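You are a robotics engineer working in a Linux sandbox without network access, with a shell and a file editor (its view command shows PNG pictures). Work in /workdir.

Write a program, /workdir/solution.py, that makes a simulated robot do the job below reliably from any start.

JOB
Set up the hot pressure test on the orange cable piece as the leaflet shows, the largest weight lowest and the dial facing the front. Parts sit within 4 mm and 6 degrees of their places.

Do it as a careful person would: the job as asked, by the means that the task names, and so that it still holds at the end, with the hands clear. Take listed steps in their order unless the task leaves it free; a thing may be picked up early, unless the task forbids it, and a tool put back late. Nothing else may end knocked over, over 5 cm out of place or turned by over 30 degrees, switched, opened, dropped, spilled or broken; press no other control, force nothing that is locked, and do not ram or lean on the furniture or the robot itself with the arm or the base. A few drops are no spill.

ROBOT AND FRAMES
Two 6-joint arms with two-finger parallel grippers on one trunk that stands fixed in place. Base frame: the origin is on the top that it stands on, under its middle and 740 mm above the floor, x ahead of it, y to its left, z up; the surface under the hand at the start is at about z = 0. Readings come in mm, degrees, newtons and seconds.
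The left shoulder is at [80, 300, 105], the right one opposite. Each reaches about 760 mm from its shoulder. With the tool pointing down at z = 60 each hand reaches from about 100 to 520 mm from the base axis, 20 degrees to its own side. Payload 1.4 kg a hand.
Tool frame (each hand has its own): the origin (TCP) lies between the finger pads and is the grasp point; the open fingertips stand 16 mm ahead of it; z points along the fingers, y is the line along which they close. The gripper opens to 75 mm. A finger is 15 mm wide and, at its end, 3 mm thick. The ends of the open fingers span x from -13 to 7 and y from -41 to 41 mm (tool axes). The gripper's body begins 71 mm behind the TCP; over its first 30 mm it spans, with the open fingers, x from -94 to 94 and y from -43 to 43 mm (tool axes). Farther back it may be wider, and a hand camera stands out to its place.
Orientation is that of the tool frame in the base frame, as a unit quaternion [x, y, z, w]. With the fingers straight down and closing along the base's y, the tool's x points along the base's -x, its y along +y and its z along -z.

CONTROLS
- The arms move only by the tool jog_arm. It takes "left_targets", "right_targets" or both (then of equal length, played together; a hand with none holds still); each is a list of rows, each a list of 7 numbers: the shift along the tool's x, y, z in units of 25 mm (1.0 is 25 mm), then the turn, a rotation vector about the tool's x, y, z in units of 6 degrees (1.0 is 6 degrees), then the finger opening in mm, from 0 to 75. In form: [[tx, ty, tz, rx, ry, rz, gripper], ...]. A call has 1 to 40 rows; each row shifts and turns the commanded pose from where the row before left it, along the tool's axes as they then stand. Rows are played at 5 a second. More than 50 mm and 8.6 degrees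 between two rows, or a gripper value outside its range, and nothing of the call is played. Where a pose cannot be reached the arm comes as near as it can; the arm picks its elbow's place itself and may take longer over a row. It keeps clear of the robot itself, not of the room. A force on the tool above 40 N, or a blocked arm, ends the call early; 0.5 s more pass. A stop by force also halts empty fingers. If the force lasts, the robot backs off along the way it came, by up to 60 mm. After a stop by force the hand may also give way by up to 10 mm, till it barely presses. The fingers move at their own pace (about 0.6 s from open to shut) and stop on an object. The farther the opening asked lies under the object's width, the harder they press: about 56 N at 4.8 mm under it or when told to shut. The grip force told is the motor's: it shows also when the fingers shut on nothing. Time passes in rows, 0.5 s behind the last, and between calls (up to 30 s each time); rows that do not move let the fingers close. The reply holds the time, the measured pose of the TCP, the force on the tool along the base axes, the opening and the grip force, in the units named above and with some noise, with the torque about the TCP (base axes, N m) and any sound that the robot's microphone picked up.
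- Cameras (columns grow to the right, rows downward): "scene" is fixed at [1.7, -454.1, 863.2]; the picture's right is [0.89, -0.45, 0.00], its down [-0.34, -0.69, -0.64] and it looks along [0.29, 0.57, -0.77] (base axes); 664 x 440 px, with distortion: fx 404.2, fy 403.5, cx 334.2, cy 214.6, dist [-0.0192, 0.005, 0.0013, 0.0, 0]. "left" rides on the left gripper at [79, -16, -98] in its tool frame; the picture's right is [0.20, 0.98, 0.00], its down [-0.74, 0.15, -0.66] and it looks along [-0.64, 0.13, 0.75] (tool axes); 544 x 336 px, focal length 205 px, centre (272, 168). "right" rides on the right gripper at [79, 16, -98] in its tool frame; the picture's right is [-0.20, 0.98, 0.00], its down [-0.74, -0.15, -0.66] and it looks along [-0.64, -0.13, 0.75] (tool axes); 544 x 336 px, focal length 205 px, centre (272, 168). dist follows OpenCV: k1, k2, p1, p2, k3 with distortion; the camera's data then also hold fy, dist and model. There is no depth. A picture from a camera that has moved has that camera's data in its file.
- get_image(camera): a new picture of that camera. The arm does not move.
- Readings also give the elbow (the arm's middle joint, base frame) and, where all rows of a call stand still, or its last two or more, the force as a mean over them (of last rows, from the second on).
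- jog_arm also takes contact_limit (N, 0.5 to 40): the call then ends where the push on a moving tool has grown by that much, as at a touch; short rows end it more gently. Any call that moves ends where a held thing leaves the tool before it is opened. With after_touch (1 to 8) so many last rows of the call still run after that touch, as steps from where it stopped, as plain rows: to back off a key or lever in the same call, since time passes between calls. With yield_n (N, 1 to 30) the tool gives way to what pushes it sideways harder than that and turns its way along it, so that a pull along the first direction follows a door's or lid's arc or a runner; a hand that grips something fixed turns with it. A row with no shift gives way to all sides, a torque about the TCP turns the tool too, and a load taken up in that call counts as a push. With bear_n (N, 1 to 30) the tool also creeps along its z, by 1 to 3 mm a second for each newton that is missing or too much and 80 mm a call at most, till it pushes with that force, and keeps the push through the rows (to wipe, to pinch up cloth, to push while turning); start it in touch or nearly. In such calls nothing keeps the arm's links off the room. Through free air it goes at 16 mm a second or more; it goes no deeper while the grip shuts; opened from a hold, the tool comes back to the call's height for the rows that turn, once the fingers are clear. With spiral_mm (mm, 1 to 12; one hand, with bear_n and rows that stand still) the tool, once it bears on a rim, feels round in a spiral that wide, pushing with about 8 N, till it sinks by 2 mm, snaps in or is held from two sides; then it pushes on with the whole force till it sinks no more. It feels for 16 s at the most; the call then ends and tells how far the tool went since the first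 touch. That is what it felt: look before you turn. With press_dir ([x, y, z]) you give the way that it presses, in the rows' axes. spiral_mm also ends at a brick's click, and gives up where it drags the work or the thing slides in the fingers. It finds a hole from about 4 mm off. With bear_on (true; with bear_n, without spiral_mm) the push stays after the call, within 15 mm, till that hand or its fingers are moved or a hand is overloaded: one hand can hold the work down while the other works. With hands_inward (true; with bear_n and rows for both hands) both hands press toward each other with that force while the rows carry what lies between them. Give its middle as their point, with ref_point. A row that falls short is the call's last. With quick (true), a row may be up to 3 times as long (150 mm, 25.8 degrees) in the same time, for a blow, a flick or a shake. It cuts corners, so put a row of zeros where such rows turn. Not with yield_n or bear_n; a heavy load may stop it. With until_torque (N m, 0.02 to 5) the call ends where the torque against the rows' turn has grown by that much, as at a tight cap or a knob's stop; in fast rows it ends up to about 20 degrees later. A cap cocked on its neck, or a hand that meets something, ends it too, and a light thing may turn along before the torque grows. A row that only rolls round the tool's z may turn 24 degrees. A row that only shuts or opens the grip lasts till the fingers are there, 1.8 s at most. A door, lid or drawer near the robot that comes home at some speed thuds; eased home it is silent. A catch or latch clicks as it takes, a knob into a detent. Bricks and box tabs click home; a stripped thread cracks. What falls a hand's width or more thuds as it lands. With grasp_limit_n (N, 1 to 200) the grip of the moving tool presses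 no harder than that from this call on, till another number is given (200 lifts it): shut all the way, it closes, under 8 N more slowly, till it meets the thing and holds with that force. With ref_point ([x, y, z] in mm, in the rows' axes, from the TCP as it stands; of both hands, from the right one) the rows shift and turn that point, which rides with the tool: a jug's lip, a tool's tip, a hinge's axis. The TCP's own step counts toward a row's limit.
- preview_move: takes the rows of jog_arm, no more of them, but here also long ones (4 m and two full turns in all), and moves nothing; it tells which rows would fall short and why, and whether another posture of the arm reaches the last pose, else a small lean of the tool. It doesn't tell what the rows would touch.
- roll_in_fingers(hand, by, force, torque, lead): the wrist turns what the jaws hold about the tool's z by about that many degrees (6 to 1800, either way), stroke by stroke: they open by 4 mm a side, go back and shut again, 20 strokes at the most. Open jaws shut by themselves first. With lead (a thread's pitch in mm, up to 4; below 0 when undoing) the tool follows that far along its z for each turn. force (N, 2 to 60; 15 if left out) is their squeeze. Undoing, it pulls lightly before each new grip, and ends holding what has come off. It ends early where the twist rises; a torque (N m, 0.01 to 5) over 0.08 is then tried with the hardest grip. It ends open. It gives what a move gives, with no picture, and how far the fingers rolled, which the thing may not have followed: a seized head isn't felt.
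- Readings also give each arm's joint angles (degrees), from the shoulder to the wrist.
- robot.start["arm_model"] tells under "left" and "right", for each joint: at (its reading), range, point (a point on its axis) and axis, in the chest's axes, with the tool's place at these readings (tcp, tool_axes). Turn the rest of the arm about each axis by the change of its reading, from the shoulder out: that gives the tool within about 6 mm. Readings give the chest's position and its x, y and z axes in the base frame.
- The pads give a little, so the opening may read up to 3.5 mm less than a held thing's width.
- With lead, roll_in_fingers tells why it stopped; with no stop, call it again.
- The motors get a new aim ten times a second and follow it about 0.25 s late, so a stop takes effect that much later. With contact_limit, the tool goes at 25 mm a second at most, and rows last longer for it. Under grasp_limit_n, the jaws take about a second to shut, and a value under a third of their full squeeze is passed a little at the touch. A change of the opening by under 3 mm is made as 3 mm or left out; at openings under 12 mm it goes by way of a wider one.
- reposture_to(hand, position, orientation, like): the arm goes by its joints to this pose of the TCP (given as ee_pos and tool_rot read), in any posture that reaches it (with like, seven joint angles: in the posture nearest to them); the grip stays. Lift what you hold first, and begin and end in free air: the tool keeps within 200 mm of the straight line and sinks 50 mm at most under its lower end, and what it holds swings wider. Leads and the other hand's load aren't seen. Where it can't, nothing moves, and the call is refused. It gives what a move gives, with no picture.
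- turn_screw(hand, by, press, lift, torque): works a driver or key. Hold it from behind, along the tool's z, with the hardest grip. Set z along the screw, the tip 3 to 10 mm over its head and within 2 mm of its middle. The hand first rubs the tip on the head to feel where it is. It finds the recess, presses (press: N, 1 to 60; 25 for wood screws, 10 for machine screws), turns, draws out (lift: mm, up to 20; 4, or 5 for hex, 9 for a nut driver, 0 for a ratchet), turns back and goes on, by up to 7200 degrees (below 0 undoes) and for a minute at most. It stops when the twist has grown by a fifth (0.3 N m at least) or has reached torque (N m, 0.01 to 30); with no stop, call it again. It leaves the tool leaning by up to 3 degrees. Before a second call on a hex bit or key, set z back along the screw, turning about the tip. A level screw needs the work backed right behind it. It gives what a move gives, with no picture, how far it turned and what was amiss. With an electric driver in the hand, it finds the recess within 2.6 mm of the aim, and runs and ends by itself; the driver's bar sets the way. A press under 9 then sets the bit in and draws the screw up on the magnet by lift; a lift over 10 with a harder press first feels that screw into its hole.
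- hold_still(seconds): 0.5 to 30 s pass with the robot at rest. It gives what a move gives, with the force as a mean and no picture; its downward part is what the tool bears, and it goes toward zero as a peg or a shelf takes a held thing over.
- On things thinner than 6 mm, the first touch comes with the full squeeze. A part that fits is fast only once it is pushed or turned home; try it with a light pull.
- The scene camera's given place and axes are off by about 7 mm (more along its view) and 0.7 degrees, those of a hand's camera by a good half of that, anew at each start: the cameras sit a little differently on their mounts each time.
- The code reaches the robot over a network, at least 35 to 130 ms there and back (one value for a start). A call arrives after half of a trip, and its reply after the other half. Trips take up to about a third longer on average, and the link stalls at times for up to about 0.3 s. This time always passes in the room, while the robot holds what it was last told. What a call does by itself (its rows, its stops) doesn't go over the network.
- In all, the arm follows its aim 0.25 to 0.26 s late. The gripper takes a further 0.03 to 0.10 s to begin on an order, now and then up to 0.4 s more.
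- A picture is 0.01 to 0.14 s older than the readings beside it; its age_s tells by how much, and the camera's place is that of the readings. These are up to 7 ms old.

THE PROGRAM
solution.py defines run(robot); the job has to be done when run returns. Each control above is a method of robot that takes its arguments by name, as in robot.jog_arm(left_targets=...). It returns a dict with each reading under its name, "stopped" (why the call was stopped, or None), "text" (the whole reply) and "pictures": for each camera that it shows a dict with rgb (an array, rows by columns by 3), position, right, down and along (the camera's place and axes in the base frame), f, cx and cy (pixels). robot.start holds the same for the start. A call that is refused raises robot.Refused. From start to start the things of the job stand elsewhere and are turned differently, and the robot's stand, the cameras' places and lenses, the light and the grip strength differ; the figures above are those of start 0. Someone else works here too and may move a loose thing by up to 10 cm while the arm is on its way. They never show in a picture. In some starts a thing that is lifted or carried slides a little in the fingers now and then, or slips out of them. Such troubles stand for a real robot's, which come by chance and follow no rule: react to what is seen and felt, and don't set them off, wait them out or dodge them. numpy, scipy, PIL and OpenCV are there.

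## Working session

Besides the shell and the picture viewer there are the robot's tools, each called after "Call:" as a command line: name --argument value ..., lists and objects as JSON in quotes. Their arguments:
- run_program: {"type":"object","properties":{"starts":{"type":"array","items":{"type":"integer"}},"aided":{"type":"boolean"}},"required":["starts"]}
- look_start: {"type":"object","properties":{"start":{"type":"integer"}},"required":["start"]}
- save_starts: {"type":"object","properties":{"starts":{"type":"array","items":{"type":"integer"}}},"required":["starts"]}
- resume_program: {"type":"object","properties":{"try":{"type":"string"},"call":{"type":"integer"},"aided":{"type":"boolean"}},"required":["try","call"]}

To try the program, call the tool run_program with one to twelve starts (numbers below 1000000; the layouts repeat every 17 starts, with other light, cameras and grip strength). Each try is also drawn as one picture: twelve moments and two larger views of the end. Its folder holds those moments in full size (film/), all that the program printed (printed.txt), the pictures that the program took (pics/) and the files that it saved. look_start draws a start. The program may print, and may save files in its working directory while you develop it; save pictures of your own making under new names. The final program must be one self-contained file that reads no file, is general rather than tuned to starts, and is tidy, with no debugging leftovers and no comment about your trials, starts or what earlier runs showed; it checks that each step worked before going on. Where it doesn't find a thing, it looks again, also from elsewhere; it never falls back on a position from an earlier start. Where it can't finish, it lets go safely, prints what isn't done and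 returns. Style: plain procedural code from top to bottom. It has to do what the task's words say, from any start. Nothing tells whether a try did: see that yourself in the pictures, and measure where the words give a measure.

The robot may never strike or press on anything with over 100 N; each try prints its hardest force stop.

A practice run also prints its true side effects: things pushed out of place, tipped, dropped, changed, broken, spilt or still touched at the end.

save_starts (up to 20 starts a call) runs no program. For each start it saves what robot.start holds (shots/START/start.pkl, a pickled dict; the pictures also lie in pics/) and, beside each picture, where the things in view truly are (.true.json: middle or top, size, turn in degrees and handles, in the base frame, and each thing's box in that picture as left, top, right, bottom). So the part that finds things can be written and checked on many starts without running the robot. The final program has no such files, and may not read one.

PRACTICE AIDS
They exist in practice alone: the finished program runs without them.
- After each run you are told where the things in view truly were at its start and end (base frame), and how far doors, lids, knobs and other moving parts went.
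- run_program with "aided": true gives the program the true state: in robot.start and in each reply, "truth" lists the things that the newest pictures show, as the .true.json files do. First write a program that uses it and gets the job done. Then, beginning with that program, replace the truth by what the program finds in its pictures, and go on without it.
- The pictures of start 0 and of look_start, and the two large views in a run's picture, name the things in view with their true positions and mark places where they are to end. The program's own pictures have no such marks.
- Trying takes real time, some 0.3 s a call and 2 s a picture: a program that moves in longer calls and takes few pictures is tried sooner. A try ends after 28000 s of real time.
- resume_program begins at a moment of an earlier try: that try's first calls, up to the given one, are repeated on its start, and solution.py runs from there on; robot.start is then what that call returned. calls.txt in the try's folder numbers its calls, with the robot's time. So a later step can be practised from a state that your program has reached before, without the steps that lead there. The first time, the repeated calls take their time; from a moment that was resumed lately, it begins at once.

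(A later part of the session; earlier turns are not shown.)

View /workdir/v/a.png

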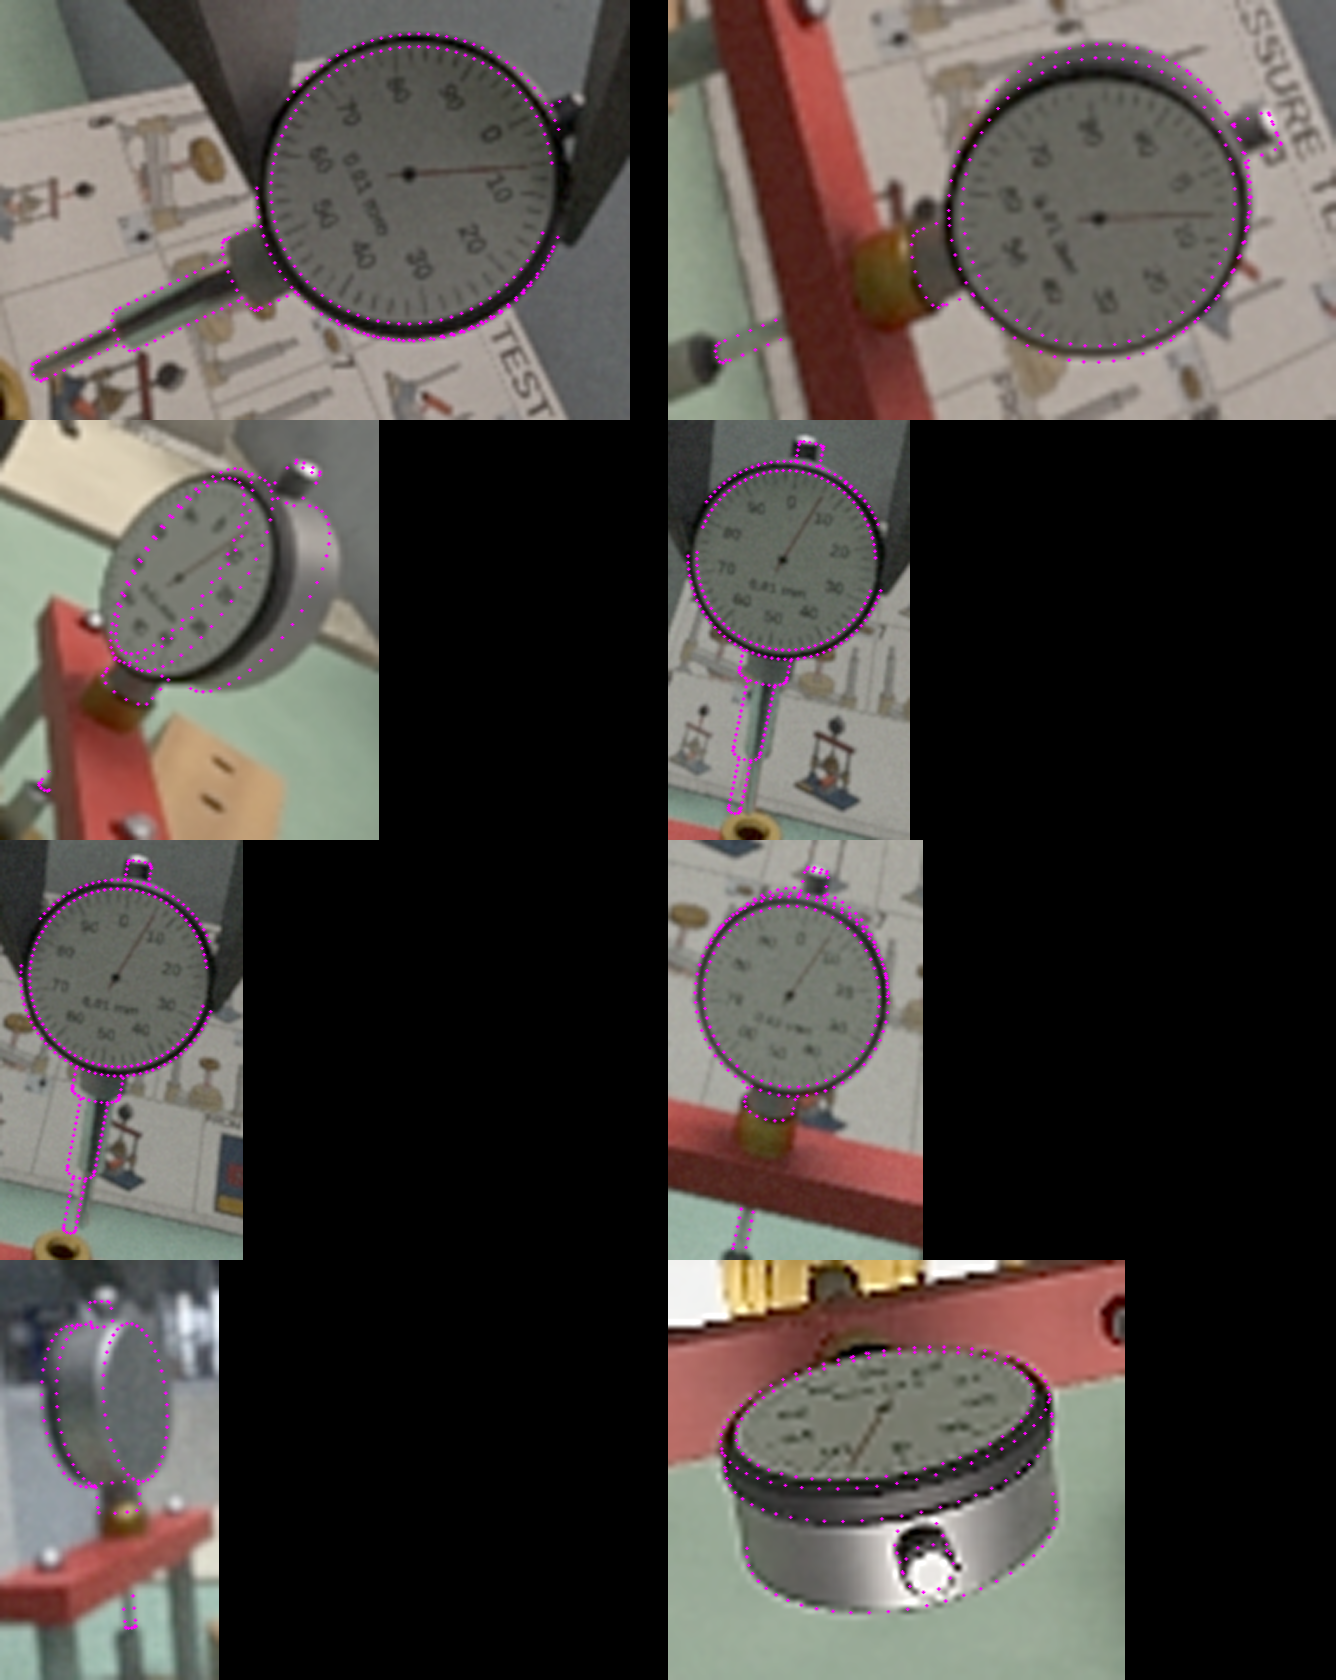

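```bash
cd /workdir; wc -l src/*.py wrap.py drops.py; cat build.sh; cat src/a_geom.py
```

```text
  384 src/a_geom.py
  643 src/b_see.py
  293 src/c_move.py
  612 src/d_job.py
   38 wrap.py
   29 drops.py
 1999 total
cd /workdir; cat src/?_*.py wrap.py $1 > solution.py; python -m py_compile solution.py
"""Set up the hot pressure test rig: rods, cable, yoke, three weights, bridge and dial gauge.

The wrist cameras fit the outlines of the parts. One Kalman filter holds the places of all things
together with the errors of both arms and cameras. Units are mm and degrees; poses are 4 x 4 matrices,
and most functions also take stacks of them.
"""
from functools import cache

import cv2
import numpy as np
from scipy.ndimage import distance_transform_edt
from scipy.spatial import ConvexHull
from scipy.spatial.transform import Rotation


# ---------------------------------------------------------------- poses

def unit(v):
    return v / (np.linalg.norm(v, axis=-1, keepdims=True) + 1e-12)


def frame(position, rotation=np.eye(3)):
    position = np.asarray(position, float)
    pose = np.zeros(np.broadcast_shapes(position.shape[:-1], rotation.shape[:-2]) + (4, 4))
    pose[..., :3, :3], pose[..., :3, 3], pose[..., 3, 3] = rotation, position, 1
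    return pose


def shift(x=0, y=0, z=0):
    return frame(np.stack(np.broadcast_arrays(x, y, z), -1))


def turn(axis, degrees):
    angle = np.radians(degrees)
    i, j = {'x': (1, 2), 'y': (2, 0), 'z': (0, 1)}[axis]
    pose = np.tile(np.eye(4), np.shape(angle) + (1, 1))
    pose[..., i, i] = pose[..., j, j] = np.cos(angle)
    pose[..., j, i], pose[..., i, j] = np.sin(angle), -np.sin(angle)
    return pose


def inverse(pose):
    back = np.swapaxes(pose[..., :3, :3], -1, -2)
    return frame(-(back @ pose[..., :3, 3:])[..., 0], back)


def carry(pose, points):
    return np.asarray(points) @ np.swapaxes(pose[..., :3, :3], -1, -2) + pose[..., None, :3, 3]


def moved(pose, step):
    """The pose shifted by step[:3] and turned by step[3:] about its own origin, in its parent's axes."""
    step = np.asarray(step, float)
    spin = Rotation.from_rotvec(np.radians(step[..., 3:]).reshape(-1, 3)).as_matrix()
    return frame(pose[..., :3, 3] + step[..., :3], spin.reshape(step.shape[:-1] + (3, 3)) @ pose[..., :3, :3])


def step_between(start, end):
    spin = end[..., :3, :3] @ np.swapaxes(start[..., :3, :3], -1, -2)
    angles = np.degrees(Rotation.from_matrix(spin.reshape(-1, 3, 3)).as_rotvec())
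    return np.concatenate([end[..., :3, 3] - start[..., :3, 3], angles.reshape(spin.shape[:-1])], -1)


def nudge(step):
    return moved(np.eye(4), step)


def straight(start, end, pace=12, spin=4):
    """Poses on the straight way from start (left out) to end."""
    step = step_between(start, end)
    count = int(max(np.linalg.norm(step[:3]) / pace, np.linalg.norm(step[3:]) / spin)) + 1
    return moved(start, np.outer(np.arange(1, count + 1) / count, step))


# ---------------------------------------------------------------- shapes

TABLE, BLUE, RED, ORANGE, BRASS, WOOD, STEEL, PALE, DARK, MIRROR, ROBOT = range(11)
BOX_EDGES = [(0, 1), (2, 3), (4, 5), (6, 7), (0, 2), (1, 3), (4, 6), (5, 7), (0, 4), (1, 5), (2, 6), (3, 7)]


def hull(corners, colour, edges=()):
    corners = np.array(corners, float)
    return dict(planes=np.unique(ConvexHull(corners).equations.round(6), axis=0), corners=corners, colour=colour,
                lines=[corners[list(edge)] for edge in edges])


def box(xs, ys, zs, colour):
    return hull([[x, y, z] for x in xs for y in ys for z in zs], colour, BOX_EDGES)


def cylinder(start, end, radius, colour, bore=0, rims=(0, 1)):
    start, end = np.array(start, float), np.array(end, float)
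    w = unit(end - start)
    u = unit(np.cross(w, [0.36, 0.48, 0.8]))
    axes = np.array([u, np.cross(w, u), w])
    angles = np.arange(12) * np.pi / 6
    ring = radius * np.c_[np.cos(angles), np.sin(angles)] @ axes[:2]
    return dict(start=start, length=np.linalg.norm(end - start), axes=axes, radius=radius, bore=bore, rims=rims,
                colour=colour, corners=np.vstack([start + ring, end + ring]))


def post(x, low, high, radius, colour, bore=0, rims=(0, 1)):
    return cylinder([x, 0, low], [x, 0, high], radius, colour, bore, rims)


def vee_half(side):
    section = ((0, 12), (16, 12), (16, 43), (13, 43), (0, 30))
    edges = [(2, 3), (4, 5), (6, 7), (2, 4), (3, 5), (6, 8), (7, 9)]
    return hull([[side * x, y, z] for x, z in section for y in (-28, 28)], STEEL, edges)


ROD = [post(0, 0, 137, 6, STEEL), post(0, 137, 153, 4, STEEL, rims=(1,))]
SHAPES = {
    'base': [box((-85, 85), (-50, 50), (3, 12), BLUE), vee_half(-1), vee_half(1),
             post(-55, 12, 41.3, 12.8, BLUE, 6.6), post(55, 12, 41.3, 12.8, BLUE, 6.6)],
    'holder': [box((-90, 90), (-35, 35), (0, 48), WOOD)],
    'rest': [box((-115, 115), (-40, 40), (0, 12), WOOD)],
    'bridge': [box((-70, 70), (-12, 12), (0, 12), RED), post(0, 12, 22, 8.5, BRASS, 5),
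               post(-55, 11.9, 12.1, 5.2, MIRROR, rims=(1,)), post(55, 11.9, 12.1, 5.2, MIRROR, rims=(1,))],
    'cable': [cylinder([-50, 0, 0], [50, 0, 0], 11, ORANGE), cylinder([-50.1, 0, 0], [50.1, 0, 0], 9.5, STEEL)],
    'yoke': [post(-55, 4.3, 33.7, 10.9, BRASS, 7), post(55, 4.3, 33.7, 10.9, BRASS, 7),
             box((-45.6, 45.6), (-11.4, 11.4), (12, 24), STEEL), post(0, 24, 74.3, 4.9, STEEL),
             box((-14, 14), (-0.5, 0.5), (0, 12), DARK)],
    'large weight': [post(0, 0, 12, 26, BRASS, 5.8)],
    'medium weight': [post(0, 0, 9.5, 21, BRASS, 5.8)],
    'small weight': [post(0, 0, 8, 16, BRASS, 5.8)],
    'gauge': [cylinder([0, -10, 21], [0, -5, 21], 26.5, DARK), cylinder([0, -10.1, 21], [0, -9, 21], 24, PALE),
              cylinder([0, -5, 21], [0, 9.9, 21], 25.4, MIRROR, rims=()),
              cylinder([0, 9.8, 21], [0, 10, 21], 25.5, PALE, rims=(1,)),
              post(0, -14, -4, 7, STEEL), post(0, -37, -14, 4, STEEL), post(0, -54, -37, 1.75, STEEL),
              post(0, 46, 54, 3.5, STEEL)],
    'outer rod': ROD,
    'inner rod': ROD,
}
NAMES = list(SHAPES)
FIXTURES = ('base', 'holder', 'rest')
RODS = ('outer rod', 'inner rod')
WEIGHTS = ('large weight', 'medium weight', 'small weight')

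# One finger in sections along the tool's z: z, far x, near x and thickness.
FINGER = np.array([[16.5, -7, 6.5, 2.5], [-10.7, -20, 6.5, 7.2], [-47, -56, 6.5, 22.5], [-66, -94, 6.5, 26]])
HAND_BODY = [box((-90, 10), (-62, 62), (-96, -62), ROBOT), post(-44, -190, -96, 32, ROBOT)]
FRAMEWORK = [post(-20, 0, 900, 30, ROBOT), post(-20, 0, 100, 46, ROBOT), box((-75, 35), (-55, 55), (0, 6), ROBOT)] + [
    cylinder([60, y, 0], [60, y, top], radius, ROBOT) for y in (-300, 300) for radius, top in ((56, 45), (42, 150))]


def hand_shape(gap):
    return HAND_BODY + [
        hull([[x, side * (gap / 2 + y), z] for z, far, near, thick in FINGER[k:k + 2]
              for x in (far, near) for y in (0, thick)], ROBOT) for side in (-1, 1) for k in range(3)]


def distance(solid, points):
    """Roughly how far the points lie outside the solid; below 0 inside."""
    if 'planes' in solid:
        return (points @ solid['planes'][:, :3].T + solid['planes'][:, 3]).max(-1)
    local = (points - solid['start']) @ solid['axes'].T
    return np.maximum(np.hypot(local[..., 0], local[..., 1]) - solid['radius'],
                      np.abs(local[..., 2] - solid['length'] / 2) - solid['length'] / 2)


def entry(solid, eye, rays, grow):
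    """The t at which eye + t * ray enters the solid, or infinity."""
    with np.errstate(all='ignore'):
        if 'planes' in solid:
            planes = solid['planes']
            slope = rays @ planes[:, :3].T
            t = (grow - planes[:, :3] @ eye - planes[:, 3]) / slope
            near, far = np.where(slope < 0, t, -np.inf).max(1), np.where(slope >= 0, t, np.inf).min(1)
        else:
            e, d = solid['axes'] @ (eye - solid['start']), rays @ solid['axes'].T
            a, b = d[:, 0] ** 2 + d[:, 1] ** 2, d[:, :2] @ e[:2]
            root = np.sqrt(b * b - a * (e[:2] @ e[:2] - (solid['radius'] + grow) ** 2))
            foot, top = (-grow - e[2]) / d[:, 2], (solid['length'] + grow - e[2]) / d[:, 2]
            near = np.maximum((-b - root) / a, np.minimum(foot, top))
            far = np.minimum((root - b) / a, np.maximum(foot, top))
        return np.where((near < far) & (near > 0), near, np.inf)


def outline(shape, eye, spacing):
    """Points on the edges, rims and flanks of a shape as seen from eye, their directions and their solids."""
    points, directions, ends = [], [], []
    for solid in shape:
        lines = list(solid.get('lines', ()))
        if solid.get('rims'):
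            u, v, w = solid['axes']
            for radius in filter(None, (solid['radius'], solid['bore'])):
                angles = np.linspace(0, 2 * np.pi, max(int(6.3 * radius / spacing), 10), endpoint=False)[:, None]
                for rim in solid['rims']:
                    points.append(solid['start'] + rim * solid['length'] * w
                                  + radius * (np.cos(angles) * u + np.sin(angles) * v))
                    directions.append(np.cos(angles) * v - np.sin(angles) * u)
            x, y, _ = solid['axes'] @ (eye - solid['start'])
            for side in (-1, 1):
                angle = np.arctan2(y, x) + side * np.arccos(min(solid['radius'] / (np.hypot(x, y) + 1e-9), 1))
                foot = solid['start'] + solid['radius'] * (np.cos(angle) * u + np.sin(angle) * v)
                lines.append((foot, foot + solid['length'] * w))
        for a, b in lines:
            count = int(np.linalg.norm(b - a) / spacing + 0.5)
            points.append(a + np.outer((np.arange(count) + 0.5) / max(count, 1), b - a))
            directions.append(np.tile(unit(b - a), (count, 1)))
        ends.append(sum(map(len, points)))
    return np.vstack(points), np.vstack(directions), np.searchsorted(ends, np.arange(ends[-1]), 'right')


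def corners(shape):
    return np.vstack([solid['corners'] for solid in shape])


# ---------------------------------------------------------------- the arms

SIDE = {'left': 1, 'right': -1}
LOWEST = np.array([-148, -88, 2, -88, -88, -118.])
HIGHEST = np.array([148, 118, 175, 88, 88, 118.])
FLANGE = turn('y', 90) @ shift(44, 0, 166.3)
DOWN = turn('y', 180)


def arm_foot(hand):
    return shift(60, 300 * SIDE[hand])


def links(q):
    """Frames of shoulder, elbow, wrist, hand and tool over the arm's foot, for joint angles q."""
    shoulder = turn('z', q[..., 0]) @ shift(20, 0, 105) @ turn('y', q[..., 1])
    elbow = shoulder @ shift(z=264) @ turn('y', q[..., 2] - 90)
    wrist = elbow @ shift(245, 0, 60) @ turn('y', q[..., 3])
    hand = wrist @ shift(74) @ turn('z', q[..., 4])
    return shoulder, elbow, wrist, hand, hand @ turn('x', q[..., 5]) @ FLANGE


def wrist_motor(frames):
    """The middle of the motor that stands out sideways from the wrist."""
    return frames[3][..., :3, :] @ [0, 0, 60, 1]


def joint_angles(tool):
    """Joint angles for a tool pose over the arm's foot; NaN where it is out of reach."""
    hand = tool @ inverse(FLANGE)
    x, y, z = np.moveaxis(hand[..., :3, 3], -1, 0)
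    swing = np.degrees(np.arctan2(y, x))
    local = turn('z', -swing) @ hand
    yaw = np.degrees(np.arcsin(np.clip(local[..., 1, 0], -1, 1)))
    pitch = np.arctan2(-local[..., 2, 0], local[..., 0, 0])
    roll = np.degrees(np.arctan2(-local[..., 1, 2], local[..., 1, 1]))
    out, up = np.hypot(x, y) - 20 - 74 * np.cos(pitch), z - 105 + 74 * np.sin(pitch)
    upper, lower = 264, np.hypot(245, 60)
    with np.errstate(invalid='ignore'):
        bend = np.arccos((out ** 2 + up ** 2 - upper ** 2 - lower ** 2) / (2 * upper * lower))
    lift = np.degrees(np.arctan2(out, up) - np.arctan2(lower * np.sin(bend), upper + lower * np.cos(bend)))
    elbow = np.degrees(bend + np.arctan2(60, 245))
    return np.stack([swing, lift, elbow, np.degrees(pitch) + 90 - lift - elbow, yaw, roll], -1)


def joint_room(q):
    return np.nan_to_num(np.minimum(q - LOWEST, HIGHEST - q).min(-1), nan=-99)


def gravity_torques(q):
    frames = links(q)
    at = [f[..., :3, 3] for f in frames]
    masses = [(1.3, (at[0] + at[1]) / 2), (1.0, (at[1] + at[2]) / 2), (0.45, (at[2] + at[3]) / 2),
              (1.1, 0.72 * at[3] + 0.28 * at[4])]
    torques = np.zeros(np.shape(q))
    for k, axis in enumerate((1, 1, 1, 2)):
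        moment = sum(mass * (centre - at[k]) for mass, centre in masses[k:]) * 9.81e-3
        torques[..., k + 1] = moment[..., 0] * frames[k][..., 1, axis] - moment[..., 1] * frames[k][..., 0, axis]
    return torques


# ---------------------------------------------------------------- the filter

# Each arm's errors: foot, joint zeros, sag per N m, what wanders with the posture, and the camera's seat.
FOOT, ZERO, SAG, WANDER, SEAT = (slice(k, k + 6) for k in range(0, 30, 6))
ARM_SPREAD = np.array([7, 7, 4, .7, .7, .7] + [1.5] * 6 + [0, .15, .25, .5, .5, 0]
                      + [.7, .7, .7, .17, .17, .17] + [3, 3, 5, .3, .3, .3])
SLOT = {'left': slice(0, 30), 'right': slice(30, 60)}
SLOT.update({name: slice(60 + 6 * k, 66 + 6 * k) for k, name in enumerate(NAMES)})
MEAN = np.zeros(60 + 6 * len(NAMES))
COVARIANCE = np.diag(np.r_[ARM_SPREAD, ARM_SPREAD, np.zeros(6 * len(NAMES))] ** 2)
ARMS = {}
THINGS = {}


def true_tool(hand, q, state=MEAN):
    errors = state[..., SLOT[hand]]
    bent = q + errors[..., ZERO] + errors[..., SAG] * gravity_torques(q)
    return arm_foot(hand) @ nudge(errors[..., FOOT]) @ links(bent)[-1] @ nudge(errors[..., WANDER])


def angles_for(hand, tool):
    """The joint readings at which the tool truly has this pose."""
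    errors = MEAN[SLOT[hand]]
    q = joint_angles(inverse(arm_foot(hand) @ nudge(errors[FOOT])) @ tool @ inverse(nudge(errors[WANDER])))
    q = q - errors[ZERO]
    return q - errors[SAG] * gravity_torques(q - errors[SAG] * gravity_torques(q))


def pose_of(name, state=MEAN):
    """Where a hand or a thing is. Each thing is kept relative to what bears it."""
    if name is None:
        return np.eye(4)
    if name in ARMS:
        return true_tool(name, ARMS[name]['q'], state)
    thing = THINGS[name]
    return pose_of(thing['on'], state) @ moved(thing['pose'], state[..., SLOT[name]])


def camera_seat(hand, state=MEAN):
    return ARMS[hand]['seat'] @ nudge(state[..., SLOT[hand]][..., SEAT])


def camera_of(hand, state=MEAN):
    return pose_of(hand, state) @ camera_seat(hand, state)


def put(name, on, pose, spread):
    """Start anew with a thing at this pose on its bearer, with this uncertainty."""
    THINGS.setdefault(name, {}).update(on=on, pose=pose, lost=False, sightings=0, misses=0)
    MEAN[SLOT[name]] = COVARIANCE[SLOT[name]] = COVARIANCE[:, SLOT[name]] = 0
    loosen(name, spread)


def loosen(name, spread):
    COVARIANCE[SLOT[name], SLOT[name]] += np.diag(np.square(spread, dtype=float))


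def linearised(pose_function):
    """A pose as the filter expects it, and how it changes with each entry of the state."""
    poses = pose_function(MEAN + np.vstack([np.zeros(len(MEAN)), 0.01 * np.eye(len(MEAN))]))
    return poses[0], step_between(poses[0], poses[1:]).T / 0.01


def absorb(slopes, information, pull, floor):
    """Kalman update by a measured pose, trusted no further than the spread floor."""
    cap = np.linalg.inv(np.eye(6) + information @ floor)
    information, pull = cap @ information, cap @ pull
    cross = COVARIANCE @ slopes.T
    gain = cross @ np.linalg.inv(np.eye(6) + information @ slopes @ cross)
    MEAN[:] += gain @ pull
    COVARIANCE[:] -= gain @ information @ cross.T
    COVARIANCE[:] = (COVARIANCE + COVARIANCE.T) / 2


def note_tool(hand, tool):
    """Note an arm's reading. What was learnt in one posture fades with the way gone since."""
    arm = ARMS[hand]
    q = joint_angles(inverse(arm_foot(hand)) @ tool)
    keep = np.exp(-np.linalg.norm(q - arm.get('q', q)) / 90)
    index = np.arange(len(MEAN))[SLOT[hand]][WANDER]
    MEAN[index] *= keep
    COVARIANCE[index] *= keep
    COVARIANCE[:, index] *= keep
    COVARIANCE[index, index] += (1 - keep ** 2) * ARM_SPREAD[WANDER] ** 2
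    arm.update(q=q, reading=tool)


def take_readings(reply):
    for hand, arm in ARMS.items():
        note_tool(hand, frame(reply[hand + '_ee_pos'], Rotation.from_quat(reply[hand + '_tool_rot']).as_matrix()))
        arm.update(gap=reply[hand + '_finger_gap'], force=np.array(reply[hand + '_wrist_force']))


def camera_reading(picture):
    axes = np.array([picture['right'], picture['down'], picture['along']]).T
    return frame(picture['position'], Rotation.from_matrix(axes).as_matrix())


def set_up(start):
    ARMS.update(left={}, right={})
    take_readings(start)
    for hand, arm in ARMS.items():
        picture = start['pictures'][hand]
        arm.update(seat=inverse(arm['reading']) @ camera_reading(picture), command=arm['reading'],
                   opening=75, lens=(picture['f'], picture['cx'] - 0.5, picture['cy'] - 0.5))


def arm_shape(hand):
    """The links of an arm as it stands, in the base frame."""
    frames = [arm_foot(hand) @ f for f in links(ARMS[hand]['q'])]
    shoulder, elbow, wrist, root, _ = (f[:3, 3] for f in frames)
    parts = [(shoulder, elbow, 50), (elbow, wrist, 50), (wrist, root, 42), (root, wrist_motor(frames), 34),
             (root, camera_of(hand)[:3, 3], 25)]
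    return [cylinder(a - 25 * unit(b - a), b + 28 * unit(b - a), radius, ROBOT) for a, b, radius in parts]
```

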